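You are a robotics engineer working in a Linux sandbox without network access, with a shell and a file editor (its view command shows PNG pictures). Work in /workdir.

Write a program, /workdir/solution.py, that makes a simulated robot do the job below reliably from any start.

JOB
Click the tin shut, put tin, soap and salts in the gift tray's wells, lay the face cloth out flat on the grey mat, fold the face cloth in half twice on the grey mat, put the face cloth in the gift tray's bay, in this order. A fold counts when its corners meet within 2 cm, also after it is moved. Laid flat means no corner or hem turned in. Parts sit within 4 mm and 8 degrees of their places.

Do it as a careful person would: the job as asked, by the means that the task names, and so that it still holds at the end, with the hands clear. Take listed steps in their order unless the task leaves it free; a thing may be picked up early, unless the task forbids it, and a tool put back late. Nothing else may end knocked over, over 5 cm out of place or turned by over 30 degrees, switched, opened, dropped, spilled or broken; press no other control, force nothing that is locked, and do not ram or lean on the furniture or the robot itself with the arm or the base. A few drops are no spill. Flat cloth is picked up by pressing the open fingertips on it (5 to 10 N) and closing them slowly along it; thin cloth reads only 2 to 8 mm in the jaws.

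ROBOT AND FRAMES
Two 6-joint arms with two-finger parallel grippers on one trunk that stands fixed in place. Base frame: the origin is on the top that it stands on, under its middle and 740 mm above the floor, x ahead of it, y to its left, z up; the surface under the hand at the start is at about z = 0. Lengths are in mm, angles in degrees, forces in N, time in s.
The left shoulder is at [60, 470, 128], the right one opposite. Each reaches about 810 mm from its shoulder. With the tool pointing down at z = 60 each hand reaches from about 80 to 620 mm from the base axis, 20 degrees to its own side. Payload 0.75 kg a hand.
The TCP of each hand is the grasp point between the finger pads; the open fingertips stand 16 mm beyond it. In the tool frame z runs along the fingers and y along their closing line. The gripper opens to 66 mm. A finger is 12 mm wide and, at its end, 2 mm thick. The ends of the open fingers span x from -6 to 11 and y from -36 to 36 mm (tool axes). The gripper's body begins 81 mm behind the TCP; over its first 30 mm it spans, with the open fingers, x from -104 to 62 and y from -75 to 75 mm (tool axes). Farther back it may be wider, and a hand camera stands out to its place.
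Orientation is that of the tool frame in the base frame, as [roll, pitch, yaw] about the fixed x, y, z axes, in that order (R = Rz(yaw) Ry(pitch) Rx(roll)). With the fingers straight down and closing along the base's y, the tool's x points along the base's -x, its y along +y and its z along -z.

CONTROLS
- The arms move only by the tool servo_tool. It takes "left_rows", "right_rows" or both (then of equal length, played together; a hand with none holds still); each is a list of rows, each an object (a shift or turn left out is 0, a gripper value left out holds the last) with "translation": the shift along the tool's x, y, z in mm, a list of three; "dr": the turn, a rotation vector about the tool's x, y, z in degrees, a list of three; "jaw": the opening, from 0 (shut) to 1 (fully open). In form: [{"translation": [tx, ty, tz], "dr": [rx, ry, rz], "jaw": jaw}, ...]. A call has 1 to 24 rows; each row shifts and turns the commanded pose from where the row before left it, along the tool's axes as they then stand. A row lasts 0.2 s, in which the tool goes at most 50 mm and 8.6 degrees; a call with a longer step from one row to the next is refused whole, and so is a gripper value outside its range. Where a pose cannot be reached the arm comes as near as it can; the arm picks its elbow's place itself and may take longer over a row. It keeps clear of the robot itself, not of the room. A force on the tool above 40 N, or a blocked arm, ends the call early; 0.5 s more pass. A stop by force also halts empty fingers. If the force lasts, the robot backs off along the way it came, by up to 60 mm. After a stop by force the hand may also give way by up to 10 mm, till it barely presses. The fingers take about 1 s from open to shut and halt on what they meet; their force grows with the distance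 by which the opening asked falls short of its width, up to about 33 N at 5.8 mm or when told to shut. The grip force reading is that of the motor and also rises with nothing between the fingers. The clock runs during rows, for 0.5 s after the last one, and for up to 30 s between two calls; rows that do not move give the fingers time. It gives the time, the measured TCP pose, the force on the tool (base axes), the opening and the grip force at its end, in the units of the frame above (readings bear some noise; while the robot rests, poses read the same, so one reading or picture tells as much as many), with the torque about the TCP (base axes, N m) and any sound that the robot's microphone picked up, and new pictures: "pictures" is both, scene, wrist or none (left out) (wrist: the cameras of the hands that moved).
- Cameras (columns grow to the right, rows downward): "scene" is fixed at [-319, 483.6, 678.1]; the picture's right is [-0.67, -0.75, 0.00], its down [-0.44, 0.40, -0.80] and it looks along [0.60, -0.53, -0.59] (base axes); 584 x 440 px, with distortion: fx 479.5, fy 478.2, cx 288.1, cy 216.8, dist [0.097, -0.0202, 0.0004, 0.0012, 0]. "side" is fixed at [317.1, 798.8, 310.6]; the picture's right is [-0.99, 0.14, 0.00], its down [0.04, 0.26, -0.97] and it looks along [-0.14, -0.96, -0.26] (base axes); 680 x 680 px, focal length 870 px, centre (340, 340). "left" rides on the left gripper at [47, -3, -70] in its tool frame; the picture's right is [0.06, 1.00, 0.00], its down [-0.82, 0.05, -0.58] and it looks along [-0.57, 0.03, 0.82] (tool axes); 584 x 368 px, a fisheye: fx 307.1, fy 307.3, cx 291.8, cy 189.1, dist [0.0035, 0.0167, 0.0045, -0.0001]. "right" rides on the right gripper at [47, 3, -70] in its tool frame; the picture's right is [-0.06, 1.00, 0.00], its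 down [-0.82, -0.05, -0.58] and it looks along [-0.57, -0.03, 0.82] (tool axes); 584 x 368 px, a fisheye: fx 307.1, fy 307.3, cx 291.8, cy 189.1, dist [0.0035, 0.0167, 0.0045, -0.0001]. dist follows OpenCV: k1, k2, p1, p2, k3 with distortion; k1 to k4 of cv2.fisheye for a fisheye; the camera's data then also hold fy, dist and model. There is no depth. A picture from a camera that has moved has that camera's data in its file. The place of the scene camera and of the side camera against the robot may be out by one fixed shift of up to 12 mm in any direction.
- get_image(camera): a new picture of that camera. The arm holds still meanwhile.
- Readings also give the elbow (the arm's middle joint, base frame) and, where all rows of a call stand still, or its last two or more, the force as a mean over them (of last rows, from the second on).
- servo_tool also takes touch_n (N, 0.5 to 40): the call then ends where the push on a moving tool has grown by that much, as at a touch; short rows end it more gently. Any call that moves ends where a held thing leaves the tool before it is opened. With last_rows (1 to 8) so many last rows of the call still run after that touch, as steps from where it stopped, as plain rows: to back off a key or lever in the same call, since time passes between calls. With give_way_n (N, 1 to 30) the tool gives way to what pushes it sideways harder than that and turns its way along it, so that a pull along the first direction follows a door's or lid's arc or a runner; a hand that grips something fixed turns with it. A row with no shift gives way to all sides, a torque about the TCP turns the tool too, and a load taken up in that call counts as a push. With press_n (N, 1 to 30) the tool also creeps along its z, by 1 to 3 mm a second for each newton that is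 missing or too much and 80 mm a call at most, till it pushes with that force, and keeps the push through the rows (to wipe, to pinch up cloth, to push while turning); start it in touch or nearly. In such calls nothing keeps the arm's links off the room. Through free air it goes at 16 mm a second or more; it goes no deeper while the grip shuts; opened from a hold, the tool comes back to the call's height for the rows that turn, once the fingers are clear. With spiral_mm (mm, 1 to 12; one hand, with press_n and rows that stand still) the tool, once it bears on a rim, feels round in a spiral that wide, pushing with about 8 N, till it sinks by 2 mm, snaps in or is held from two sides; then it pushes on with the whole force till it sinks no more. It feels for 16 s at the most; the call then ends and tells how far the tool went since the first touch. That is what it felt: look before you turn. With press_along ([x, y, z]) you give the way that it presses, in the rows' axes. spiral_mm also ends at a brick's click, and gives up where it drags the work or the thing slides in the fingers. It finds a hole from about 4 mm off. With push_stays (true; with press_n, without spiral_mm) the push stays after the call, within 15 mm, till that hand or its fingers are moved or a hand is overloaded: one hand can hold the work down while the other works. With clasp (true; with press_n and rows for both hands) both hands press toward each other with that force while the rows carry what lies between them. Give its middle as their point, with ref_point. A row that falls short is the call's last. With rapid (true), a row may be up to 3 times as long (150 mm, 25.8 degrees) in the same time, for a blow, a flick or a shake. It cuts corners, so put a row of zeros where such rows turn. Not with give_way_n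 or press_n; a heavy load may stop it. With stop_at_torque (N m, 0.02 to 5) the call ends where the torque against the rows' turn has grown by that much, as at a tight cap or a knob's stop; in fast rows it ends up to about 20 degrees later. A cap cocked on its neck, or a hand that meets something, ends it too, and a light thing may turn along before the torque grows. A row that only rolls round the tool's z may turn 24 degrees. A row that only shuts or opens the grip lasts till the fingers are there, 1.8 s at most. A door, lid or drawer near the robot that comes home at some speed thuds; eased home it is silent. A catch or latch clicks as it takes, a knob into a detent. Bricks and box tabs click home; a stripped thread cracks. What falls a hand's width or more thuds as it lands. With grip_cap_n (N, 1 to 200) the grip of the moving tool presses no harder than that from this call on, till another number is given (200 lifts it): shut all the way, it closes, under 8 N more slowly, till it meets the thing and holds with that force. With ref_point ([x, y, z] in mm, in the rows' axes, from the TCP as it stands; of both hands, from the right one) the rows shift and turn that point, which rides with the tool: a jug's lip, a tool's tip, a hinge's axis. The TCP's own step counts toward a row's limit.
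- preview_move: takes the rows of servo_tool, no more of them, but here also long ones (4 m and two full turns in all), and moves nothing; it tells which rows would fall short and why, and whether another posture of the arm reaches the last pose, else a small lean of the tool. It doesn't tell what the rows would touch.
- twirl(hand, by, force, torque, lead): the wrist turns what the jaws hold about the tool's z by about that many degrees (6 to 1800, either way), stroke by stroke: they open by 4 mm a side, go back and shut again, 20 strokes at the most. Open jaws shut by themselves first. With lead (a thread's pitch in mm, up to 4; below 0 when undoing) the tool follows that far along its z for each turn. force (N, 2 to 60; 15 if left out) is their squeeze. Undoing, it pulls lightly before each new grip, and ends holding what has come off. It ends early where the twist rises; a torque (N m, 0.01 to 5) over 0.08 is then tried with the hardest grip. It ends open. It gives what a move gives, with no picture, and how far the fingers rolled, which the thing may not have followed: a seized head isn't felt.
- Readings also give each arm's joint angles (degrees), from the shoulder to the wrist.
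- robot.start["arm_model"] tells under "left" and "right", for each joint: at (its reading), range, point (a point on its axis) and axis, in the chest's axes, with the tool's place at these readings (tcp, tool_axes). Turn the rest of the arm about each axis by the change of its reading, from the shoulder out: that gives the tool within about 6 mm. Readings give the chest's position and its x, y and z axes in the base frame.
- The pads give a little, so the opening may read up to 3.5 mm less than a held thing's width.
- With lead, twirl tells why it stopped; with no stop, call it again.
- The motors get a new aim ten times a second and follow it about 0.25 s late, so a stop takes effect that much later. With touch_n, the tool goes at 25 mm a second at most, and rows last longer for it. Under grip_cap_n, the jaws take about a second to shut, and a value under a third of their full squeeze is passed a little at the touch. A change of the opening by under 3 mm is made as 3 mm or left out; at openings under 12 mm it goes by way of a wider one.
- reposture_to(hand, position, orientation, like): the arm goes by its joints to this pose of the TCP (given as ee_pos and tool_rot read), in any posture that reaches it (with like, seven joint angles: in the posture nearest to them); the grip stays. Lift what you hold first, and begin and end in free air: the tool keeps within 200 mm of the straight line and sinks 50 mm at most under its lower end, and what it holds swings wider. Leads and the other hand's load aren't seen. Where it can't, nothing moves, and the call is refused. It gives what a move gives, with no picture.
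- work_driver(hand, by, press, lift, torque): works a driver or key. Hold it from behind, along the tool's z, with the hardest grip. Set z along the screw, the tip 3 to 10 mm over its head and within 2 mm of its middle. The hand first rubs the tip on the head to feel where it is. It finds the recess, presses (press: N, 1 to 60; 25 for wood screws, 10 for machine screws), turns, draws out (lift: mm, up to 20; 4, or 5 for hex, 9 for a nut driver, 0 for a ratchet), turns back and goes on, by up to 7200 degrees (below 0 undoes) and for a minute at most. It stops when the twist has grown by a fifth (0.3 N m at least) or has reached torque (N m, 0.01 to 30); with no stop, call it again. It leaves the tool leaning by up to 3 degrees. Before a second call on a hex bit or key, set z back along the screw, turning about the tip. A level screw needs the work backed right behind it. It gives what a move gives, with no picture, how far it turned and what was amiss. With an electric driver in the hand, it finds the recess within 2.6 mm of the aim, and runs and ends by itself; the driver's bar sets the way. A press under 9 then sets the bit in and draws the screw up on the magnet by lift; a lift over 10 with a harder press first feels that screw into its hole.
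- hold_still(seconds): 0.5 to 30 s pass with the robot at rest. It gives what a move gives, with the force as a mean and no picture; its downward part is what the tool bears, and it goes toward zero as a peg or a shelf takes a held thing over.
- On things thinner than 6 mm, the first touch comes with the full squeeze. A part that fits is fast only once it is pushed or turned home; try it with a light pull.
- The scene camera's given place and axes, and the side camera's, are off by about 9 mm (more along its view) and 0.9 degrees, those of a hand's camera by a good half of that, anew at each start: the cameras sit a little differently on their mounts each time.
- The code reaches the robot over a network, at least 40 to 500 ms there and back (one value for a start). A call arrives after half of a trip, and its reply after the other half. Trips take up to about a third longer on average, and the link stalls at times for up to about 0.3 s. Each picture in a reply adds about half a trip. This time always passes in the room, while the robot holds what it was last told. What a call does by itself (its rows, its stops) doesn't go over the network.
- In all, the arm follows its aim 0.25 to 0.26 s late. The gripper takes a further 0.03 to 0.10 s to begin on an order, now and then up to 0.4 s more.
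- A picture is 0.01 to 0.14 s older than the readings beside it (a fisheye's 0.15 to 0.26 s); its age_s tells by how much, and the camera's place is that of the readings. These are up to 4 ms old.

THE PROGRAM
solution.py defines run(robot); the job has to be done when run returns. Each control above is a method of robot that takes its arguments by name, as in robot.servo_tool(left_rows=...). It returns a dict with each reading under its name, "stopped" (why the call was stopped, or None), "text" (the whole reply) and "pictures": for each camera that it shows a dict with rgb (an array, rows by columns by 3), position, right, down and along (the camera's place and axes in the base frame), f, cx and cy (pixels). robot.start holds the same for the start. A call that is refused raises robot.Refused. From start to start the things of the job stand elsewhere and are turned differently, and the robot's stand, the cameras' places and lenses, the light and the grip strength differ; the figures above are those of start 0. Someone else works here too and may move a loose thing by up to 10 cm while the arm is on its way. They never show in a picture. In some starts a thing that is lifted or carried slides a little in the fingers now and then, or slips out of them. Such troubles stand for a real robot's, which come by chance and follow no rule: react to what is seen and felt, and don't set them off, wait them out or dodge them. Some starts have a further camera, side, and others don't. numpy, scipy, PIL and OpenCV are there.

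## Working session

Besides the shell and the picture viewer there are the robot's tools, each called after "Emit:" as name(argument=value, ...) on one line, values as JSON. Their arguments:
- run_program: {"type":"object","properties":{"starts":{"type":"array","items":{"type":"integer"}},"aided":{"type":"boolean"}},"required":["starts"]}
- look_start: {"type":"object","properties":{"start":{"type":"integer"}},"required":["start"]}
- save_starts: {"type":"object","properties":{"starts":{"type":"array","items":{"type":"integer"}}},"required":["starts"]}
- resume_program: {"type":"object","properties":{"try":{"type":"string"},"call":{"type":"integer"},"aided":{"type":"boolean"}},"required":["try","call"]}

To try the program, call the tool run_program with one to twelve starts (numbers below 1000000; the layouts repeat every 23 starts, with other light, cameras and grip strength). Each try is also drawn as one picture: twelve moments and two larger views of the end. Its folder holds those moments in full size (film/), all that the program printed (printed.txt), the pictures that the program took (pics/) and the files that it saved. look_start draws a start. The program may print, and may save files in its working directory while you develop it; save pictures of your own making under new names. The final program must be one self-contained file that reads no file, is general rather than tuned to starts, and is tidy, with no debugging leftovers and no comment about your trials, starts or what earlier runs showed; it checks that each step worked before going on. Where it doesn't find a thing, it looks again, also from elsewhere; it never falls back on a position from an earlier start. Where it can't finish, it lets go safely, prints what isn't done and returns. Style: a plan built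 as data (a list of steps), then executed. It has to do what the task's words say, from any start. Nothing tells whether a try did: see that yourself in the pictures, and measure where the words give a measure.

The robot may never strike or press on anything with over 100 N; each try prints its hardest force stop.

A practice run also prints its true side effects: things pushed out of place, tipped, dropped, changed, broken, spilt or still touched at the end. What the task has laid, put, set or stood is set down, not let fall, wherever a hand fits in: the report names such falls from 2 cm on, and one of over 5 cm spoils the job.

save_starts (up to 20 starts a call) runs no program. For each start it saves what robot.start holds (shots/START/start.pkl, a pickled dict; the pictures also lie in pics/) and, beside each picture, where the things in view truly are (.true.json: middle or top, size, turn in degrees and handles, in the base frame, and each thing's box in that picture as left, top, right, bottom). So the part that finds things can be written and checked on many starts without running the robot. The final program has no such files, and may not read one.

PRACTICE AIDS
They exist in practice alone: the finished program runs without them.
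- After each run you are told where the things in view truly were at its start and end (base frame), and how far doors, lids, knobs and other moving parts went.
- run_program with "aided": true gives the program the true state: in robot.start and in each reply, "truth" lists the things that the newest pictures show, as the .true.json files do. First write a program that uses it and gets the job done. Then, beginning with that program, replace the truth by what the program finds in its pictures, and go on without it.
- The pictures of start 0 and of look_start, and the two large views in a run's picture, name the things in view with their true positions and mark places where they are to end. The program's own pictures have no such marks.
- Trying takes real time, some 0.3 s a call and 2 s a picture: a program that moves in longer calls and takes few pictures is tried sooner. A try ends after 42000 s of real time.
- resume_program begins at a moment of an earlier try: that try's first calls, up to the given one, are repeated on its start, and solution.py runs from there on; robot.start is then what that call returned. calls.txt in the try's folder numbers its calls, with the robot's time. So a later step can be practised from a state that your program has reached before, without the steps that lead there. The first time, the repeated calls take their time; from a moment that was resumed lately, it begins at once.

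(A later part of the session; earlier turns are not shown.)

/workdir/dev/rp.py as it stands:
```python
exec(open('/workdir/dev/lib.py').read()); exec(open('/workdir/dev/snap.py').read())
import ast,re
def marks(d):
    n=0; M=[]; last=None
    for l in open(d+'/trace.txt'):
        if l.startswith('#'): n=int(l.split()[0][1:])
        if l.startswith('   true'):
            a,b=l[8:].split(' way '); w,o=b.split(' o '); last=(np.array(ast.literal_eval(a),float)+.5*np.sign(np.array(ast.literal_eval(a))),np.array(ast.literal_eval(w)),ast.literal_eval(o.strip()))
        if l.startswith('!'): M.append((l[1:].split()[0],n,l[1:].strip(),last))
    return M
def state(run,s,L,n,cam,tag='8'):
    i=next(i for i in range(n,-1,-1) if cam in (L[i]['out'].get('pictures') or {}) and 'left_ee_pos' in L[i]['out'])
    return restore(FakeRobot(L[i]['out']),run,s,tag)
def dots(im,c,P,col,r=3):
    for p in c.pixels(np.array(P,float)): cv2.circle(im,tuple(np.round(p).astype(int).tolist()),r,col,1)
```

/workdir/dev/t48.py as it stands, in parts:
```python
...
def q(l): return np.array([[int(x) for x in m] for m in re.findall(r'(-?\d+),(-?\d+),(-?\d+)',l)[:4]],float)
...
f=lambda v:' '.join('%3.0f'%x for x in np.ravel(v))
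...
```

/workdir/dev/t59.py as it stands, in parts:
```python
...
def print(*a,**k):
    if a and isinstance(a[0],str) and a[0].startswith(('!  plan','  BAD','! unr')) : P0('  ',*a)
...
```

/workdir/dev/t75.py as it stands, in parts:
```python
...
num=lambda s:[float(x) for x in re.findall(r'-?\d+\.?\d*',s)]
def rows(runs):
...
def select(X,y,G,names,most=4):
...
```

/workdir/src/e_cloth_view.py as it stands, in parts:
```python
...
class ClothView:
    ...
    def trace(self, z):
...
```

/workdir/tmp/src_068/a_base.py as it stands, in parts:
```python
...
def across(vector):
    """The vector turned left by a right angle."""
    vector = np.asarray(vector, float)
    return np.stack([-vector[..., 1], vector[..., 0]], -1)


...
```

```bash
cd /workdir; n=$(grep -n "could not fold the face cloth in half again" runs/069_start258/trace.txt | head -1 | cut -d: -f1); sed -n "$((n-14)),$((n+12))p" runs/069_start258/trace.txt | cut -c1-330; python3 dev/t75.py 67 68 69 | head -3;  python3 dev/t75.py 65 67 68 69; python3 dev/t74.py 69 | sed 's/array(//g' | head -11
```

```text
#178 get_image side
   true [[172, -210, 26], [149, -206, 37], [156, 45, 15], [146, 33, 7]] way [-0.0101, 0.9999] o [159.1, 76.4]
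!  took [7.8] [array([2., 2., 5.])] -287,10,26 -282,-13,37 -31,-3,15 -43,-14,7
#179 t468.5 w1242 R [ 183.3 -245.3   33.1] F[ 2.  7. -2.] g6.5/16  
#180 get_image side
   true [[168, -258, 39], [146, -250, 49], [133, -13, 15], [126, -22, 7]] way [-0.0101, 0.9999] o [159.9, 1.4]
!  taut [array([ 179.6, -253.1,   17.2])] -259,6,39 -251,-16,49 -14,-27,15 -23,-34,7
#181 t471.9 w1269 R [ 193.6 -142.9  121. ] F[-2. -7. -1.] g6.5/16 ['right'] 
!  corner [-33.8 -15.1]
#182 get_image side
   true [[179, -154, 129], [159, -141, 140], [133, -14, 15], [126, -23, 7]] way [-0.0101, 0.9999] o [126.1, -13.7]
!  apex ['50.8'] -141,51,129 -128,32,140 0,7,15 -9,0,7
#183 t474.8 w1291 R [153.5 -48.8  66.3] F[  0. -11.   0.] g6.3/15  
#184 t475.7 w1296 R [153.5 -48.3  66.2] F[ -1. -11.  -0.] g6.3/15  right hand out of reach, approached as far as the arm can: row 1 (row 1: the arm would meet the robot's body; short by 12.0 mm and 2.0 degrees)
! could not fold the face cloth in half again: the face cloth slipped from the fingers
#185 t476.7 w1302 R [153.4 -48.2  65.9] F[ -0. -10.   1.] g6.3/14  right hand out of reach, approached as far as the arm can: row 1 (row 1: the arm would meet the robot's body; short by 24.0 mm and 0.0 degrees)
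#186 t478.4 w1311 R [153.4 -48.   65.7] F[-1. -2.  1.] g36.3/0  
#187 t479.7 w1318 R [154.  -46.9 104.4] F[ 0.  1. -4.] g36.3/0  
#188 t485.2 w1330 R [ 269.1 -368.7  226.1] F[4. 2. 0.] g36.3/0  
#189 t486.9 w1332 R [ 283.9 -427.4  234.8] F[-4. -1. -4.] g36.3/0  
#190 t488.1 w1334 L [277.4 427.7 234.2] F[-2.  2. -0.] g39.5/0  
#191 t493.6 w1343 R [ 209.3 -144.   364.3] F[-0. -5. -6.] g65.9/0  
#192 t496.0 w1347 R [189.7 -78.7 400.1] F[-0. -6. -7.] g65.9/0 ['right'] 
#193 t498.8 w1351 R [189.4 -78.8 400.6] F[-1. -6. -7.] g0.0/26 ['right'] 
   view [197.8 -83.7] area 0.28 open 1.00
!  strip [156. 143. 153. 146.] 11.9
   snap 6 193
34 {'dw': -0.5, 'w': 140.2, 'wr': 139.9, 'far': 283.9, 'near': 283.4, 'draw': 26.9, 'lean': 42.8, 'etilt': 8.6, 'gap': 8.5, 'tkx': 1.3, 'tky': 2.7, 'tkz': 5.1, 'c1x': -1.8, 'c1y': -1.3, 'c2x': -9.3, 'c2y': -8.8, 'flap': 48.0, 'dnx': 0.6, 'dny': -0.2, 'dnz': 0.4, 'tx': 195.1, 'ty': -301.5}
t 4.5 +dw 4.0 +tkz 3.8 +etilt 3.6 +flap 3.5 [ 2.88 -3.43  0.67 -2.43 -0.29 -0.25]
p 4.5 +c2y 3.5 +c1y 3.4 +dnx 3.2 [-2.24 -4.17  0.62  0.55 -1.48]
45 {'dw': -0.5, 'w': 140.2, 'wr': 140.0, 'far': 284.0, 'near': 283.7, 'draw': 27.5, 'lean': 42.9, 'etilt': 9.1, 'gap': 8.6, 'tkx': 1.3, 'tky': 2.5, 'tkz': 5.1, 'c1x': -2.0, 'c1y': -1.6, 'c2x': -9.5, 'c2y': -9.2, 'flap': 48.0, 'dnx': 0.6, 'dny': -0.2, 'dnz': 0.2, 'tx': 194.6, 'ty': -301.9}
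t 5.2 +dw 4.5 +tkz 4.2 [ 6.91  2.86 -3.11  0.71 -2.7 ]
p 4.3 +c2y 3.3 +flap 3.2 +far 3.0 [-2.63 -2.45 -4.79  0.86  0.49 -0.72]
a_al 4.6 +w 4.4 [-13.02 -12.93 -12.49   1.58]
a_ac 5.7 +c2x 4.2 +tky 4.0 +etilt 3.8 +tx 3.7 [ 4.52  4.44  3.29 -0.37 -1.03 -0.23 -0.19]
b_al 2.8 +near 2.4 +flap 2.3 +tky 2.1 [ 6.46  6.82  6.37  0.39 -0.24 -0.46]
b_ac 4.0 +dw 2.9 +w 2.5 +near 2.4 +c2y 2.3 [10.01  9.46  9.58 -0.85  1.14  0.35  0.29]
loss 3.8 +c1x 3.7 [-23.47 -23.37 -22.48   0.45]
dac 4.0 +flap 3.8 +etilt 3.7 [-3.36 -4.37 -4.6   0.37 -0.23]
c1al 5.1 +c2y 3.9 [3.51 3.87 2.13 0.74]
c0al 4.6 +c2y 4.1 +flap 4.0 +far 3.8 [ -9.04  -8.76 -11.45   0.83   0.64  -0.93]
69 253 sides [284. 142. 279. 139.] a,b 2.0 9.0 t 0.0 p 2.5 37 [(0, 45, 0) [7.8] [[-1.,  4.,  5.] [-1.7  0.3] [-6.8 -5.6] '48.5' [ 0., -2.,  1.]
69 254 sides [287. 140. 292. 143.] a,b 18.0 9.0 t -0.5 p -10.0 50 [(0, 45, 12) [9.6] [[0., 1., 5.] [-1.5  1. ] [-33.5 -15.4] '55.2' [ 1.,  1., -1.]
69 255 sides [284. 137. 279. 138.] a,b 6.0 4.0 t -0.5 p 0.0 11 [(0, 35, 4) [10.9] [[1., 3., 5.] [-3.3 -2.5] [-4.4 -4.6] '44.1' [ 0., -1.,  0.]
69 256 sides [283. 141. 283. 137.] a,b 8.0 12.0 t -6.5 p -9.5 10 [(0, 45, 8) [9.4] [[1., 3., 5.] [-5.6 -1. ] [-9.7 -7.9] '46.7' [ 0.,  1., -1.]
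69 257 sides [281. 141. 279. 139.] a,b 0.0 11.0 t 2.0 p 3.5 10 [(0, 45, 8) [7.6] [[1., 5., 5.] [ 2.9 -2.6] [-3.4 -4. ] '42.0' [ 0., -2.,  1.]
69 259 sides [283. 139. 292. 143.] a,b 17.0 13.0 t -2.0 p -6.0 50 [(0, 45, 12) [8.8] [[1., 2., 6.] [-2.4 -2.1] [-30.4 -15.5] '51.4' [1., 1., 0.]
69 260 sides [286. 141. 285. 139.] a,b 6.0 14.0 t -5.0 p -6.5 19 [(0, 45, 8) [8.9] [[1., 3., 5.] [-1.5 -0.5] [-10.  -13.7] '53.0' [ 1., -0.,  0.]
69 262 sides [283. 140. 283. 142.] a,b 6.0 9.0 t -8.0 p -5.0 10 [(0, 45, 12) [8.2] [[2., 1., 6.] [ 1.4 -0.5] [-3.9 -9.1] '47.4' [1., 1., 0.]
69 263 sides [281. 139. 281. 141.] a,b 13.0 9.0 t -7.0 p -8.5 49 [(0, 40, 0) [8.0] [[2., 2., 5.] [-0.4 -5.7] [-18.  -10.9] '47.1' [ 0.,  0., -0.]
69 264 sides [285. 141. 282. 138.] a,b 6.0 10.0 t 1.0 p -6.0 18 [(0, 45, 4) [10.1] [[2., 4., 4.] [-2.5 -2.4] [ -2.6 -10.2] '49.1' [-0.,  0.,  1.]
69 265 sides [283. 139. 277. 139.] a,b 6.0 8.0 t -4.5 p -6.0 10 [(0, 45, 12) [9.0] [[2., 3., 5.] [-2.1 -1.8] [-3.6 -8.4] '48.5' [ 1., -0.,  1.]Traceback (most recent call last):
  File "/workdir/dev/t74.py", line 20, in <module>
    c=np.polyfit(v[sel],R[sel,8],1); print(n,sel.sum(),c,R[sel,8].std(),(R[sel,8]-np.polyval(c,v[sel])).std())
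    raise TypeError("expected non-empty vector for x")
TypeError: expected non-empty vector for x
```

```bash
cd /workdir; cat > dev/t83.py <<'E'
exec(open('/workdir/dev/rp.py').read())
import glob
exec(open('/workdir/dev/t75.py').read().split("if __name__")[0].split("import os')[0])")[1])
exec(open('/workdir/dev/t48.py').read().split('import os')[0]); np.set_printoptions(precision=2)
RR={(r[0],r[1]):r for r in rows(sys.argv[1:])}; out=[]
for (run,s),r in RR.items():
    d='/workdir/runs/%03d_start%d'%(run,s); M=marks(d); e=next(i for i,m in enumerate(M) if m[0]=='wiped'); b=max(i for i in range(e) if M[i][0]=='plan'); S={m[0]:m for m in M[b:e+1]}
    H={}
    for l in open(d+'/trace.txt'):
        m=re.match(r'#(\d+) t\S+ w\S+ R \[(.*?)\]',l)
        if m: H[int(m[1])]=np.array(m[2].split(),float)
    hand=lambda k:H[max(n for n in H if n<=S[k][1])]
    A=np.array([S['plan'][3][1],-across(S['plan'][3][1])]).T; C=lambda k:S[k][3][0][:,:2]@A; h=lambda k:hand(k)[:2]@A
    seen=np.array(S['apex'][3][2])@A
    X=r[2]; row=dict(c2x=X['c2x'],c2y=X['c2y'],flap=X['flap'],draw=X['draw'],gap=X['gap'],lean=X['lean'],depth=h('took')[0]-C('plan')[0,0],s=C('plan')[1,0]-C('plan')[0,0],
      tflap=277-(C('taut')[2:,0].mean()-h('taut')[0]),aflap=(C('apex')[2:,0].mean()-h('apex')[0]),serr=seen[0]-C('apex')[2,0],move=C('wiped')[2,0]-C('apex')[2,0],H=h('down')[0]-C('wiped')[2:,0].mean(),land=C('wiped')[:2,0].mean()-h('down')[0],p=r[3]['p'])
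    out.append(row); print(run,s,' '.join('%s %5.1f'%kv for kv in row.items()))
names=list(out[0]); Z=np.array([[o[n] for n in names] for o in out]); print(dict(zip(names,Z.std(0).round(1).tolist())))
G=np.ones((len(Z),1)); print('land',*select(Z[:,:-2],Z[:,-2],G,names,5))
E
python3 dev/t83.py 65 67 68 69 | tail -38
```

```text
65 178 c2x -10.2 c2y -11.7 flap  50.1 draw  16.0 gap   9.0 lean  45.0 depth  12.2 s  10.7 tflap  39.9 aflap 134.5 serr  -0.9 move  -0.0 H -39.7 land  37.2 p  -2.5
65 180 c2x  -6.9 c2y  -9.4 flap  47.0 draw  10.0 gap   9.6 lean  40.0 depth   8.8 s  11.2 tflap  38.4 aflap 135.3 serr  -0.9 move  -0.2 H -33.3 land  31.5 p  -1.5
67 207 c2x  -8.7 c2y  -9.8 flap  49.0 draw  36.0 gap   9.4 lean  45.0 depth  13.5 s  10.1 tflap  36.2 aflap 140.4 serr   0.4 move   0.0 H -36.8 land  35.7 p  -1.0
67 208 c2x  -8.3 c2y  -7.2 flap  45.7 draw  50.0 gap   8.1 lean  45.0 depth  22.7 s  14.1 tflap  46.3 aflap 128.8 serr  -0.3 move   0.0 H -24.4 land  22.4 p  -2.0
67 209 c2x  -6.7 c2y  -9.0 flap  46.5 draw  12.0 gap   8.2 lean  35.0 depth  17.0 s   6.5 tflap  43.1 aflap 130.1 serr  -3.0 move  -0.1 H -31.1 land  24.4 p  -7.0
67 210 c2x  -0.8 c2y  -8.6 flap  50.6 draw  10.0 gap   7.8 lean  45.0 depth  15.4 s   4.0 tflap  41.4 aflap 137.8 serr   1.7 move  -0.0 H -37.1 land  37.6 p   0.5
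67 211 c2x  -0.8 c2y  -9.0 flap  45.8 draw  10.0 gap  10.1 lean  45.0 depth  26.6 s   9.0 tflap  50.0 aflap 126.1 serr  -2.6 move  -0.0 H -31.9 land  34.8 p   3.0
67 212 c2x -15.2 c2y -13.1 flap  49.7 draw  50.0 gap  10.6 lean  35.0 depth  27.7 s   8.8 tflap  51.2 aflap 121.6 serr   0.4 move  -0.0 H -25.6 land  20.2 p  -5.5
67 213 c2x  -1.8 c2y -10.3 flap  47.5 draw  50.0 gap   8.3 lean  45.0 depth  16.9 s  11.2 tflap  44.6 aflap 127.4 serr  -3.6 move  -0.2 H -33.7 land  36.0 p   2.0
67 214 c2x  -7.3 c2y  -6.2 flap  47.8 draw  16.0 gap   7.1 lean  45.0 depth  20.0 s  11.6 tflap  45.0 aflap 130.8 serr   1.1 move  -0.0 H -24.0 land  19.5 p  -4.5
67 216 c2x  -6.2 c2y  -7.2 flap  47.1 draw  10.0 gap   8.2 lean  45.0 depth  15.5 s  10.8 tflap  39.4 aflap 135.8 serr   0.3 move  -0.1 H -31.6 land  25.5 p  -6.0
67 217 c2x  -8.8 c2y -10.2 flap  47.9 draw  44.0 gap   9.3 lean  45.0 depth  16.6 s   9.7 tflap  44.9 aflap 132.4 serr   0.1 move   0.9 H -34.8 land  29.2 p  -5.5
67 219 c2x  -2.3 c2y  -1.2 flap  37.4 draw  10.0 gap   7.5 lean  45.0 depth  18.3 s  11.6 tflap  32.7 aflap 139.6 serr  -2.9 move  12.1 H -38.2 land  39.4 p   1.5
68 218 c2x  -6.2 c2y  -7.9 flap  50.7 draw  24.0 gap   7.7 lean  45.0 depth  17.9 s  10.0 tflap  44.1 aflap 133.9 serr  -2.7 move  -0.1 H -36.7 land  33.1 p  -3.0
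68 230 c2x -10.7 c2y -11.4 flap  52.1 draw  38.0 gap   8.1 lean  45.0 depth  12.7 s   8.9 tflap  39.7 aflap 136.9 serr   1.3 move  -0.0 H -40.5 land  35.5 p  -5.0
68 231 c2x -12.2 c2y  -4.8 flap  42.6 draw  50.0 gap   7.5 lean  45.0 depth  22.8 s  13.4 tflap  43.4 aflap 131.0 serr  -0.0 move  -0.1 H -24.1 land  20.8 p  -3.0
68 232 c2x  -3.5 c2y -13.5 flap  50.7 draw  15.0 gap   8.0 lean  35.0 depth  14.4 s   9.6 tflap  47.2 aflap 127.2 serr  -4.9 move   0.0 H -34.8 land  32.8 p  -1.5
68 233 c2x  -6.0 c2y  -7.8 flap  47.4 draw  10.0 gap   8.3 lean  45.0 depth  14.8 s  10.8 tflap  39.7 aflap 136.2 serr   0.3 move  -0.0 H -32.9 land  30.9 p  -2.0
68 234 c2x  -5.3 c2y  -8.7 flap  51.2 draw  10.0 gap  11.1 lean  45.0 depth  32.3 s  11.0 tflap  51.7 aflap 127.8 serr  -4.8 move  -0.0 H -38.8 land  42.8 p   4.0
68 235 c2x -17.0 c2y -15.2 flap  52.6 draw  50.0 gap   8.1 lean  35.0 depth  26.4 s   9.8 tflap  55.1 aflap 117.8 serr  -0.4 move  -0.0 H -27.2 land  20.8 p  -6.5
68 236 c2x -38.0 c2y -19.9 flap  56.6 draw  50.0 gap   7.9 lean  35.0 depth  20.1 s  18.1 tflap  47.1 aflap 125.1 serr  -3.2 move   0.0 H -38.9 land  31.3 p  -7.5
68 238 c2x  -2.8 c2y   5.7 flap  42.9 draw  23.0 gap   7.7 lean  45.0 depth  18.2 s   7.0 tflap  42.1 aflap 143.9 serr   1.5 move   0.0 H -29.0 land  39.0 p  10.0
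68 243 c2x  -6.1 c2y  -5.1 flap  41.2 draw  22.0 gap   7.0 lean  45.0 depth  14.3 s  12.0 tflap  34.9 aflap 136.9 serr  -0.6 move   1.0 H -27.2 land  24.2 p  -3.0
68 244 c2x  -8.5 c2y  -4.2 flap  39.8 draw  40.0 gap   6.5 lean  40.0 depth  17.7 s  15.4 tflap  34.5 aflap 136.6 serr  -0.8 move  -0.1 H -26.4 land  22.0 p  -4.0
68 248 c2x  -7.8 c2y  -9.5 flap  55.3 draw  10.0 gap   8.6 lean  40.0 depth  21.2 s  12.0 tflap  44.8 aflap 135.3 serr  -4.0 move  -0.1 H -38.4 land  38.2 p   0.0
69 253 c2x  -6.8 c2y  -5.6 flap  48.5 draw  37.0 gap   7.8 lean  45.0 depth  14.3 s   7.0 tflap  39.7 aflap 140.9 serr   1.5 move   0.0 H -37.8 land  40.3 p   2.5
69 254 c2x -33.5 c2y -15.4 flap  55.2 draw  50.0 gap   9.6 lean  45.0 depth  22.0 s  13.3 tflap  50.4 aflap 124.5 serr   1.1 move   0.0 H -28.2 land  18.2 p -10.0
69 255 c2x  -4.4 c2y  -4.6 flap  44.1 draw  11.0 gap  10.9 lean  35.0 depth  18.9 s   7.5 tflap  43.4 aflap 136.8 serr  -4.7 move  -0.1 H -32.9 land  32.9 p   0.0
69 256 c2x  -9.7 c2y  -7.9 flap  46.7 draw  10.0 gap   9.4 lean  45.0 depth  13.3 s  10.9 tflap  36.7 aflap 140.7 serr  -0.4 move  -0.0 H -33.9 land  24.4 p  -9.5
69 257 c2x  -3.4 c2y  -4.0 flap  42.0 draw  10.0 gap   7.6 lean  45.0 depth  23.8 s   6.0 tflap  48.6 aflap 133.5 serr  -4.4 move  -0.0 H -35.8 land  39.3 p   3.5
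69 259 c2x -30.4 c2y -15.5 flap  51.4 draw  50.0 gap   8.8 lean  45.0 depth  17.4 s  15.9 tflap  45.5 aflap 126.4 serr  -3.8 move  -0.0 H -36.1 land  30.1 p  -6.0
69 260 c2x -10.0 c2y -13.7 flap  53.0 draw  19.0 gap   8.9 lean  45.0 depth  21.7 s   9.9 tflap  48.6 aflap 128.0 serr   0.5 move  -0.0 H -25.8 land  19.2 p  -6.5
69 262 c2x  -3.9 c2y  -9.1 flap  47.4 draw  10.0 gap   8.2 lean  45.0 depth  15.3 s   7.9 tflap  41.7 aflap 132.6 serr   2.5 move  -0.0 H -30.9 land  25.7 p  -5.0
69 263 c2x -18.0 c2y -10.9 flap  47.1 draw  49.0 gap   8.0 lean  40.0 depth  16.4 s  10.0 tflap  43.7 aflap 131.4 serr  -1.6 move  -0.1 H -31.6 land  23.0 p  -8.5
69 264 c2x  -2.6 c2y -10.2 flap  49.1 draw  18.0 gap  10.1 lean  45.0 depth  17.7 s   7.9 tflap  40.6 aflap 137.3 serr  -1.8 move  -0.0 H -36.3 land  30.3 p  -6.0
69 265 c2x  -3.6 c2y  -8.4 flap  48.5 draw  10.0 gap   9.0 lean  45.0 depth  19.2 s   5.6 tflap  46.2 aflap 132.2 serr  -0.4 move  -0.1 H -27.5 land  21.6 p  -6.0
{'c2x': 8.1, 'c2y': 4.4, 'flap': 3.9, 'draw': 16.5, 'gap': 1.1, 'lean': 3.7, 'depth': 4.8, 's': 3.0, 'tflap': 5.0, 'aflap': 5.9, 'serr': 2.1, 'move': 1.8, 'H': 4.9, 'land': 6.8, 'p': 4.2}
land 6.9 +H 4.3 +c2y 3.2 +tflap 2.8 [29.27 -1.31  0.88  0.36]
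```

```bash
cd /workdir; cat > dev/t84.py <<'E'
exec(open('/workdir/dev/t75.py').read().split("if __name__")[0])
R=[r for r in rows([64,65,66,67,68,69]) if abs(r[3]['p'])<20 and r[3]['t']<20]
cmd={64:lambda f:f-3,65:lambda f:f-3,66:lambda f:.4*f+26.5,67:lambda f:.4*f+26.5,68:lambda f:.4*f+26.5,69:lambda f:.15*f+38}
for r in R: r[2]['hc']=-cmd[r[0]](r[2]['flap'])+r[2]['dny']; r[2]['t']=r[3]['t']; r[2]['swing']=r[2]['c2x']
names=list(R[0][2]); X=np.array([[r[2][n] for n in names] for r in R]); y=np.array([r[3]['p'] for r in R]); run=np.array([r[0] for r in R])
print(len(R),[(int(k),int((run==k).sum()),y[run==k].mean().round(1),y[run==k].std().round(1)) for k in np.unique(run)])
def fit(c,y=y):
    A=np.c_[np.ones(len(y)),X[:,[names.index(n) for n in c]]-X[:,[names.index(n) for n in c]].mean(0)]; co=np.linalg.lstsq(A,y,rcond=None)[0]; r=y-A@co; H=A@np.linalg.pinv(A)
    se=np.sqrt(np.diag(np.linalg.inv(A.T@A))*r@r/(len(y)-A.shape[1])) if 0 else np.sqrt(np.diag(np.linalg.inv(A.T@A))*(r@r)/(len(y)-A.shape[1]))
    print('cv %.2f'%np.sqrt(((r/(1-np.diag(H)))**2).mean()),' '.join('%s %.2f(%.2f)'%z for z in zip(['1']+c,co,se)))
for c in (['hc'],['hc','flap'],['hc','flap','c2y'],['hc','flap','c2y','c2x'],['hc','flap','c2y','far'],['hc','flap','c2y','far','near'],['hc','flap','c2y','far','lean'],['hc','flap','c2y','far','t'],['hc','flap','c2y','far','tky'],['hc','c1y','c2y','far','near','tky'],['hc','c1y','c2y','c2x','far','near','tky','draw']): fit(c)
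print(select(X,y,np.ones((len(y),1)),names,5))
E
python3 dev/t84.py
```

```text
64 [(64, 11, np.float64(-2.5), np.float64(3.6)), (65, 10, np.float64(-3.4), np.float64(3.3)), (66, 9, np.float64(2.4), np.float64(4.1)), (67, 11, np.float64(-2.2), np.float64(3.5)), (68, 12, np.float64(-1.8), np.float64(4.6)), (69, 11, np.float64(-4.7), np.float64(4.4))]
cv 4.57 1 -2.12(0.57) hc 0.04(0.22)
cv 4.59 1 -2.12(0.56) hc -0.29(0.32) flap -0.27(0.20)
cv 3.83 1 -2.12(0.46) hc -0.22(0.27) flap 0.48(0.22) c2y 0.89(0.17)
cv 3.78 1 -2.12(0.45) hc -0.06(0.27) flap 0.45(0.21) c2y 0.64(0.20) c2x 0.17(0.08)
cv 3.86 1 -2.12(0.46) hc -0.14(0.27) flap 0.64(0.23) c2y 0.92(0.16) far -0.54(0.29)
cv 3.90 1 -2.12(0.46) hc -0.20(0.28) flap 0.69(0.24) c2y 1.05(0.22) far -0.64(0.32) near 0.13(0.15)
cv 3.90 1 -2.12(0.46) hc -0.12(0.27) flap 0.67(0.24) c2y 0.96(0.17) far -0.53(0.29) lean -0.09(0.13)
cv 3.48 1 -2.12(0.41) hc -0.05(0.24) flap 0.72(0.21) c2y 0.89(0.15) far -0.64(0.26) t 0.29(0.07)
cv 3.91 1 -2.12(0.46) hc -0.18(0.28) flap 0.63(0.23) c2y 0.93(0.16) far -0.55(0.29) tky -0.12(0.27)
cv 3.88 1 -2.12(0.45) hc -0.18(0.28) c1y 0.69(0.20) c2y 0.43(0.18) far -0.34(0.28) near -0.09(0.15) tky -0.13(0.26)
cv 3.75 1 -2.12(0.42) hc -0.06(0.26) c1y 0.63(0.19) c2y 0.30(0.18) c2x 0.27(0.09) far -0.25(0.27) near 0.02(0.18) tky -0.03(0.25) draw 0.08(0.03)
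('4.5 +c2x 3.9 +c1y 3.6 +t 3.4', array([-2.12,  0.26,  0.57,  0.25]))
```

```bash
cd /workdir; cat > dev/t85.py <<'E'
exec(open('/workdir/dev/t75.py').read().split("if __name__")[0])
def rows1(runs):
  out=[]
  for run in runs:
   for d in sorted(glob.glob('/workdir/runs/%03d_*'%int(run)),key=lambda d:int(d.split('start')[1])):
    T=[l[1:].strip() for l in open(d+'/trace.txt') if l.startswith('!')]
    try: e=next(i for i,l in enumerate(T) if l.startswith('done'))
    except StopIteration: continue
    b=max(i for i in range(e) if T[i].startswith('plan')); S={l.split()[0]:l for l in T[b:e+1]}
    sh=num([l for l in T[:b] if l.startswith('sheet')][-1])[1:5]; pc=num([l for l in T[:b] if l.startswith('place')][-1])
    Q={k:q(S[k].split(']')[-1] if k!='done' else S[k]) for k in ('plan','took','taut','apex','down','done')}
    cs=[num(l) for l in T[b:e] if l.startswith('corner')]
    if len(cs)<4 or min(map(len,cs))<2: print('skip',d); continue
    pl=num(S['plan'].split(']')[0]); tk=num(S['took'].split(')]')[0]); dn=num(S['down'].split(')]')[0]); ta=num(S['taut'].split(')]')[0]); ap=num(S['apex'].split(']')[0])
    X=dict(far=sh[0],left=sh[1],near=sh[2],right=sh[3],px=pc[0],py=pc[1],askew=pc[2],draw=pl[0],tl=pl[1],el=pl[3],tr=pl[4],er=pl[6],gl=tk[0],gr=tk[1],
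      klx=tk[2],kly=tk[3],krx=tk[5],kry=tk[6],ky=(tk[3]+tk[6])/2,kdy=tk[6]-tk[3],kdx=tk[5]-tk[2],kx=(tk[5]+tk[2])/2,
      g_x=(cs[0][0]+cs[1][0])/2,g_dx=cs[1][0]-cs[0][0],g_y=(cs[0][1]+cs[1][1])/2,g_dy=cs[1][1]-cs[0][1],
      a_x=(cs[2][0]+cs[3][0])/2,a_dx=cs[3][0]-cs[2][0],a_y=(cs[2][1]+cs[3][1])/2,a_dy=cs[3][1]-cs[2][1],fl=(ap[0]+ap[1])/2,dfl=ap[1]-ap[0],
      ty=(ta[1]+ta[4])/2,tx=(ta[0]+ta[3])/2,tdx=ta[3]-ta[0],dny=(dn[1]+dn[4])/2,dnx=(dn[0]+dn[3])/2,dndx=dn[3]-dn[0])
    D=Q['done']; a,c=D[1]-D[0],D[2]-D[3]; P=Q['plan']
    Y=dict(s=(a[1]+c[1])/2,sR=a[1],ds=a[1]-c[1],over=(a[0]+c[0])/2,odiff=a[0]-c[0],a=a[0],b=-c[0])
    X['TRUEshear']=((P[1]-P[0])[1]+(P[2]-P[3])[1])/2-((P[0]-P[3])[0]+(P[1]-P[2])[0])/2*-1 if 0 else ((P[1]-P[0])[1]+(P[2]-P[3])[1])/2
    out.append((int(run),int(d.split('start')[1]),X,Y))
  return out
if __name__=='__main__':
    R=rows1(sys.argv[1:]); names=list(R[0][2]); X=np.array([[r[2][n] for n in names] for r in R]); run=np.array([r[0]>=69 for r in R])
    G=(run[:,None]==np.unique(run)).astype(float); print(len(R),dict(zip(names,zip(X.mean(0).round(1).tolist(),X.std(0).round(1).tolist()))))
    for k in R[0][3]: print(k,*select(X[:,:-1],np.array([r[3][k] for r in R]),G,names,5))
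    for r in sorted(R,key=lambda r:r[1]%23): print('L%2d %d'%(r[1]%23,r[1]),f([r[3][k] for k in('sR','s','over','odiff')]),'|',' '.join('%s%5.0f'%(n,r[2][n]) for n in('ty','tl','tr','a_dx','a_y','a_dy','g_y','ky','kdy','dfl','TRUEshear')))
E
python3 dev/t85.py 65 66 67 68 69
```

```text
skip /workdir/runs/066_start200
skip /workdir/runs/067_start210
55 {'far': (278.3, 2.7), 'left': (279.7, 1.8), 'near': (280.9, 2.4), 'right': (280.3, 2.0), 'px': (-13.5, 5.0), 'py': (-5.6, 4.1), 'askew': (1.6, 1.0), 'draw': (39.6, 9.9), 'tl': (11.1, 5.0), 'el': (4.4, 1.4), 'tr': (2.8, 3.3), 'er': (7.7, 1.0), 'gl': (4.4, 0.9), 'gr': (7.8, 0.9), 'klx': (-5.0, 1.4), 'kly': (-5.9, 1.7), 'krx': (-3.3, 0.9), 'kry': (2.3, 1.1), 'ky': (-1.8, 1.1), 'kdy': (8.2, 1.7), 'kdx': (1.7, 1.6), 'kx': (-4.1, 0.9), 'g_x': (-2.6, 1.3), 'g_dx': (-0.6, 2.8), 'g_y': (1.9, 1.4), 'g_dy': (3.2, 4.3), 'a_x': (-0.4, 2.0), 'a_dx': (0.1, 4.5), 'a_y': (5.2, 3.5), 'a_dy': (2.3, 3.3), 'fl': (41.6, 1.6), 'dfl': (0.7, 2.1), 'ty': (-143.4, 26.2), 'tx': (390.3, 3.1), 'tdx': (-0.8, 5.5), 'dny': (0.0, 0.6), 'dnx': (1.1, 0.5), 'dndx': (-0.4, 1.2), 'TRUEshear': (6.5, 4.8)}
s 2.7 +fl 2.4 +a_dx 2.3 [ 8.47  7.95 -0.81  0.19]
sR 3.1 +g_x 2.8 +right 2.6 +far 2.5 [10.73  9.71  1.04  0.49  0.34]
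ds 2.0 +tdx 1.8 +g_x 1.7 +right 1.5 +a_dx 1.5 [ 4.5   3.61  0.15  0.71  0.39 -0.11]
over 3.0 +g_dy 1.9 +tr 1.7 [-2.13 -0.1   0.43  0.31]
odiff 6.2 +el 5.8 +dndx 5.4 +tdx 4.7 +fl 4.5 +left 4.3 [19.64 19.28 -1.73 -1.66  0.63 -1.47 -0.83]
a 4.7 +g_dy 3.5 +fl 3.4 +dny 3.2 +tdx 3.1 [ 7.74  9.36  0.44 -1.29  1.95  0.2 ]
b 4.0 +tr 3.4 +tdx 2.9 +el 2.8 +dndx 2.7 [12.03  9.46 -0.51  0.36 -0.69 -0.71]
L 0 161   9   6  -2  18 | ty -161 tl   12 tr    0 a_dx    2 a_y    5 a_dy    4 g_y   -0 ky   -3 kdy   10 dfl    4 TRUEshear   -0
L 0 207  11   8   0  21 | ty -153 tl   12 tr    0 a_dx    5 a_y    6 a_dy    4 g_y    2 ky   -2 kdy    7 dfl    3 TRUEshear    2
L 0 230   9   6  -2  20 | ty -155 tl   12 tr    0 a_dx    1 a_y    4 a_dy    2 g_y    3 ky   -1 kdy    6 dfl    0 TRUEshear    2
L 0 253   7   5  -4  11 | ty -152 tl   12 tr    0 a_dx   -1 a_y    5 a_dy    2 g_y    0 ky   -2 kdy    8 dfl    3 TRUEshear    2
L 1 185   8   6   0  14 | ty -126 tl    4 tr    8 a_dx   -3 a_y    9 a_dy    5 g_y    0 ky   -1 kdy   10 dfl    1 TRUEshear   10
L 1 208  14  12  -2  26 | ty -120 tl    4 tr    8 a_dx    0 a_y    7 a_dy    1 g_y    0 ky   -1 kdy    8 dfl    0 TRUEshear    8
L 1 231  14  12   4  23 | ty -123 tl    4 tr    8 a_dx    6 a_y    3 a_dy    1 g_y   -0 ky   -0 kdy    9 dfl    4 TRUEshear    6
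L 1 254  14  10   4  27 | ty -125 tl    4 tr    8 a_dx   -7 a_y    8 a_dy    4 g_y   -1 ky   -2 kdy    9 dfl   -2 TRUEshear    1
L 2 163   7   6   2  11 | ty -136 tl    8 tr    8 a_dx   -6 a_y    4 a_dy   -3 g_y    2 ky   -2 kdy    7 dfl    0 TRUEshear    6
L 2 209   7   6   0  12 | ty -134 tl    8 tr    4 a_dx   -9 a_y    5 a_dy    3 g_y    2 ky   -2 kdy   10 dfl    1 TRUEshear    6
L 2 232  10   8  -1  16 | ty -134 tl    8 tr    4 a_dx   -6 a_y    5 a_dy    1 g_y    1 ky   -1 kdy    8 dfl    1 TRUEshear    6
L 2 255   8   7   1  10 | ty -139 tl   12 tr    4 a_dx   -5 a_y    4 a_dy    1 g_y    2 ky   -2 kdy    8 dfl    3 TRUEshear    4
L 3 164   9   6  -2  18 | ty -161 tl   16 tr    0 a_dx   -1 a_y    9 a_dy    6 g_y    5 ky   -3 kdy   10 dfl    0 TRUEshear   10
L 3 233  11  10  -4  20 | ty -166 tl   16 tr    0 a_dx    4 a_y    8 a_dy    2 g_y    2 ky   -3 kdy   10 dfl    2 TRUEshear   10
L 3 256  11   9  -2  20 | ty -167 tl   16 tr    0 a_dx   10 a_y    5 a_dy    1 g_y    3 ky   -2 kdy    7 dfl    1 TRUEshear   10
L 4 165  12  10  -7  26 | ty -169 tl   16 tr    0 a_dx    4 a_y    3 a_dy   -3 g_y    4 ky   -2 kdy   11 dfl   -1 TRUEshear   12
L 4 211   9   6  -9  16 | ty -167 tl   16 tr    0 a_dx   -2 a_y   10 a_dy   -1 g_y    3 ky   -3 kdy    8 dfl   -2 TRUEshear   14
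L 4 234  11  10  -8  25 | ty -166 tl   16 tr    0 a_dx   -4 a_y    6 a_dy   -3 g_y    4 ky   -2 kdy    7 dfl    0 TRUEshear   10
L 4 257   6   5  -6  11 | ty -161 tl   16 tr    0 a_dx    7 a_y    8 a_dy   -7 g_y    3 ky   -3 kdy    8 dfl    0 TRUEshear   21
L 5 166  11  10   0  17 | ty  -77 tl    4 tr    8 a_dx    4 a_y    3 a_dy   -0 g_y    1 ky    0 kdy    7 dfl    4 TRUEshear    8
L 5 189   6   4  -1  14 | ty  -72 tl    4 tr    8 a_dx   -1 a_y    4 a_dy   -3 g_y    1 ky    0 kdy    8 dfl    2 TRUEshear    3
L 5 212   9   8   2  14 | ty  -77 tl    4 tr    8 a_dx    1 a_y    5 a_dy    4 g_y    1 ky    0 kdy    7 dfl    3 TRUEshear   15
L 5 235   9   8   3  18 | ty  -82 tl    4 tr    8 a_dx    2 a_y    2 a_dy    2 g_y    1 ky    0 kdy    9 dfl    3 TRUEshear    9
L 5 258  16  14   6  33 | ty  -80 tl    4 tr    4 a_dx   10 a_y   -2 a_dy    4 g_y    1 ky   -2 kdy    7 dfl    5 TRUEshear    0
L 6 167  18  14   0  30 | ty -141 tl    8 tr    4 a_dx    1 a_y    0 a_dy    3 g_y    1 ky   -2 kdy    9 dfl   -3 TRUEshear   -0
L 6 190  13  11  -1  28 | ty -138 tl    8 tr    4 a_dx    2 a_y   -3 a_dy    2 g_y    1 ky   -1 kdy    8 dfl    1 TRUEshear   -5
L 6 213  12  11  -0  15 | ty -156 tl   16 tr    0 a_dx   -1 a_y    1 a_dy    9 g_y    0 ky   -1 kdy   10 dfl   -3 TRUEshear    4
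L 6 236  18  14  -2  31 | ty -135 tl    8 tr    4 a_dx    0 a_y    2 a_dy    6 g_y    0 ky   -2 kdy    9 dfl   -2 TRUEshear   -2
L 6 259  15  12   2  31 | ty -142 tl   12 tr    0 a_dx    9 a_y   -4 a_dy    3 g_y    0 ky   -2 kdy    9 dfl   -1 TRUEshear   -0
L 7 191   9   8  -6  19 | ty -164 tl   16 tr    0 a_dx    2 a_y    8 a_dy    5 g_y    3 ky   -2 kdy    7 dfl   -1 TRUEshear   10
L 7 214  12  10  -4  25 | ty -161 tl   16 tr    0 a_dx    1 a_y   10 a_dy    2 g_y    4 ky   -3 kdy    8 dfl   -1 TRUEshear   12
L 7 260  10   8  -4  20 | ty -160 tl   16 tr    0 a_dx    3 a_y    8 a_dy    3 g_y    3 ky   -3 kdy    6 dfl    1 TRUEshear   13
L 8 169   6   4  -0   9 | ty -132 tl    8 tr    4 a_dx   -3 a_y    4 a_dy    2 g_y    3 ky   -0 kdy    7 dfl    1 TRUEshear    4
L 8 192   9   7  -3  16 | ty -135 tl    8 tr    4 a_dx    8 a_y    2 a_dy    1 g_y    3 ky   -2 kdy    5 dfl    3 TRUEshear    8
L 8 238   7   5  -2  12 | ty -136 tl    8 tr    8 a_dx    1 a_y    1 a_dy   -2 g_y    4 ky    0 kdy    6 dfl    3 TRUEshear    4
L 9 216  11   8  -6  21 | ty -164 tl   16 tr    0 a_dx    5 a_y    6 a_dy    3 g_y    2 ky   -3 kdy    8 dfl    2 TRUEshear    8
L 9 262   9   6  -2  15 | ty -167 tl   16 tr    0 a_dx   -4 a_y    7 a_dy    4 g_y    1 ky   -2 kdy    9 dfl   -1 TRUEshear    7
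L10 171  11   8  -2  21 | ty -134 tl    8 tr    4 a_dx   -0 a_y    3 a_dy    2 g_y    2 ky   -3 kdy   10 dfl    2 TRUEshear    0
L10 194  10   8  -2  16 | ty -126 tl    4 tr    8 a_dx   -8 a_y    8 a_dy    3 g_y    3 ky    0 kdy    8 dfl   -2 TRUEshear    4
L10 217  10   8   0  14 | ty -126 tl    4 tr    8 a_dx   -1 a_y    2 a_dy   -5 g_y    2 ky   -2 kdy    7 dfl    0 TRUEshear    3
L10 263  11  10   0  23 | ty -125 tl    4 tr    8 a_dx   -2 a_y    9 a_dy    2 g_y    3 ky   -1 kdy   10 dfl   -0 TRUEshear    4
L11 195   7   4  -6  13 | ty -172 tl   20 tr    0 a_dx    2 a_y    3 a_dy   -2 g_y    3 ky   -5 kdy   16 dfl   -0 TRUEshear    6
L11 218  10   6  -8  16 | ty -171 tl   16 tr    0 a_dx   -3 a_y   10 a_dy   -1 g_y    2 ky   -3 kdy   10 dfl   -3 TRUEshear   10
L11 264   8   6  -2  16 | ty -172 tl   16 tr    0 a_dx    3 a_y    0 a_dy    2 g_y    3 ky   -2 kdy    8 dfl    2 TRUEshear    6
L12 219  12  10  -2  24 | ty -167 tl   16 tr    0 a_dx   -1 a_y   10 a_dy    3 g_y    4 ky   -4 kdy    7 dfl   -0 TRUEshear   10
L12 265   6   5  -1  14 | ty -169 tl   16 tr    0 a_dx   -3 a_y    8 a_dy    3 g_y    4 ky   -3 kdy    8 dfl   -1 TRUEshear   10
L13 174  16  12  -2  29 | ty -164 tl   16 tr    0 a_dx   -6 a_y   11 a_dy    5 g_y    4 ky   -2 kdy    7 dfl   -3 TRUEshear    9
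L13 197  10   6  -4  21 | ty -168 tl   16 tr    0 a_dx   -7 a_y   13 a_dy    6 g_y    1 ky   -2 kdy    8 dfl   -4 TRUEshear   14
L13 243  12  10  -4  25 | ty -165 tl   16 tr    0 a_dx    5 a_y    3 a_dy    5 g_y    2 ky   -2 kdy    9 dfl    5 TRUEshear    9
L14 175   8   8  -0  17 | ty -149 tl   12 tr    0 a_dx   -1 a_y    3 a_dy   12 g_y   -1 ky   -1 kdy    6 dfl   -1 TRUEshear    8
L14 244  16  13  -3  26 | ty -133 tl    8 tr    0 a_dx    2 a_y    2 a_dy    5 g_y    1 ky   -2 kdy    6 dfl    2 TRUEshear    2
L17 178  11   8  -3  22 | ty -183 tl   20 tr    0 a_dx   -2 a_y    6 a_dy    2 g_y   -1 ky   -4 kdy    9 dfl    2 TRUEshear    4
L18 202   8   8   0  20 | ty -141 tl    8 tr    4 a_dx   -7 a_y    9 a_dy    8 g_y    2 ky   -2 kdy    7 dfl   -1 TRUEshear    3
L18 248  13  11   1  26 | ty -138 tl    8 tr    4 a_dx    0 a_y    6 a_dy    4 g_y    3 ky   -1 kdy    8 dfl    2 TRUEshear    6
L19 180  12  10   0  20 | ty -148 tl   12 tr    0 a_dx    0 a_y    8 a_dy    3 g_y    4 ky   -2 kdy    7 dfl    0 TRUEshear    8
```

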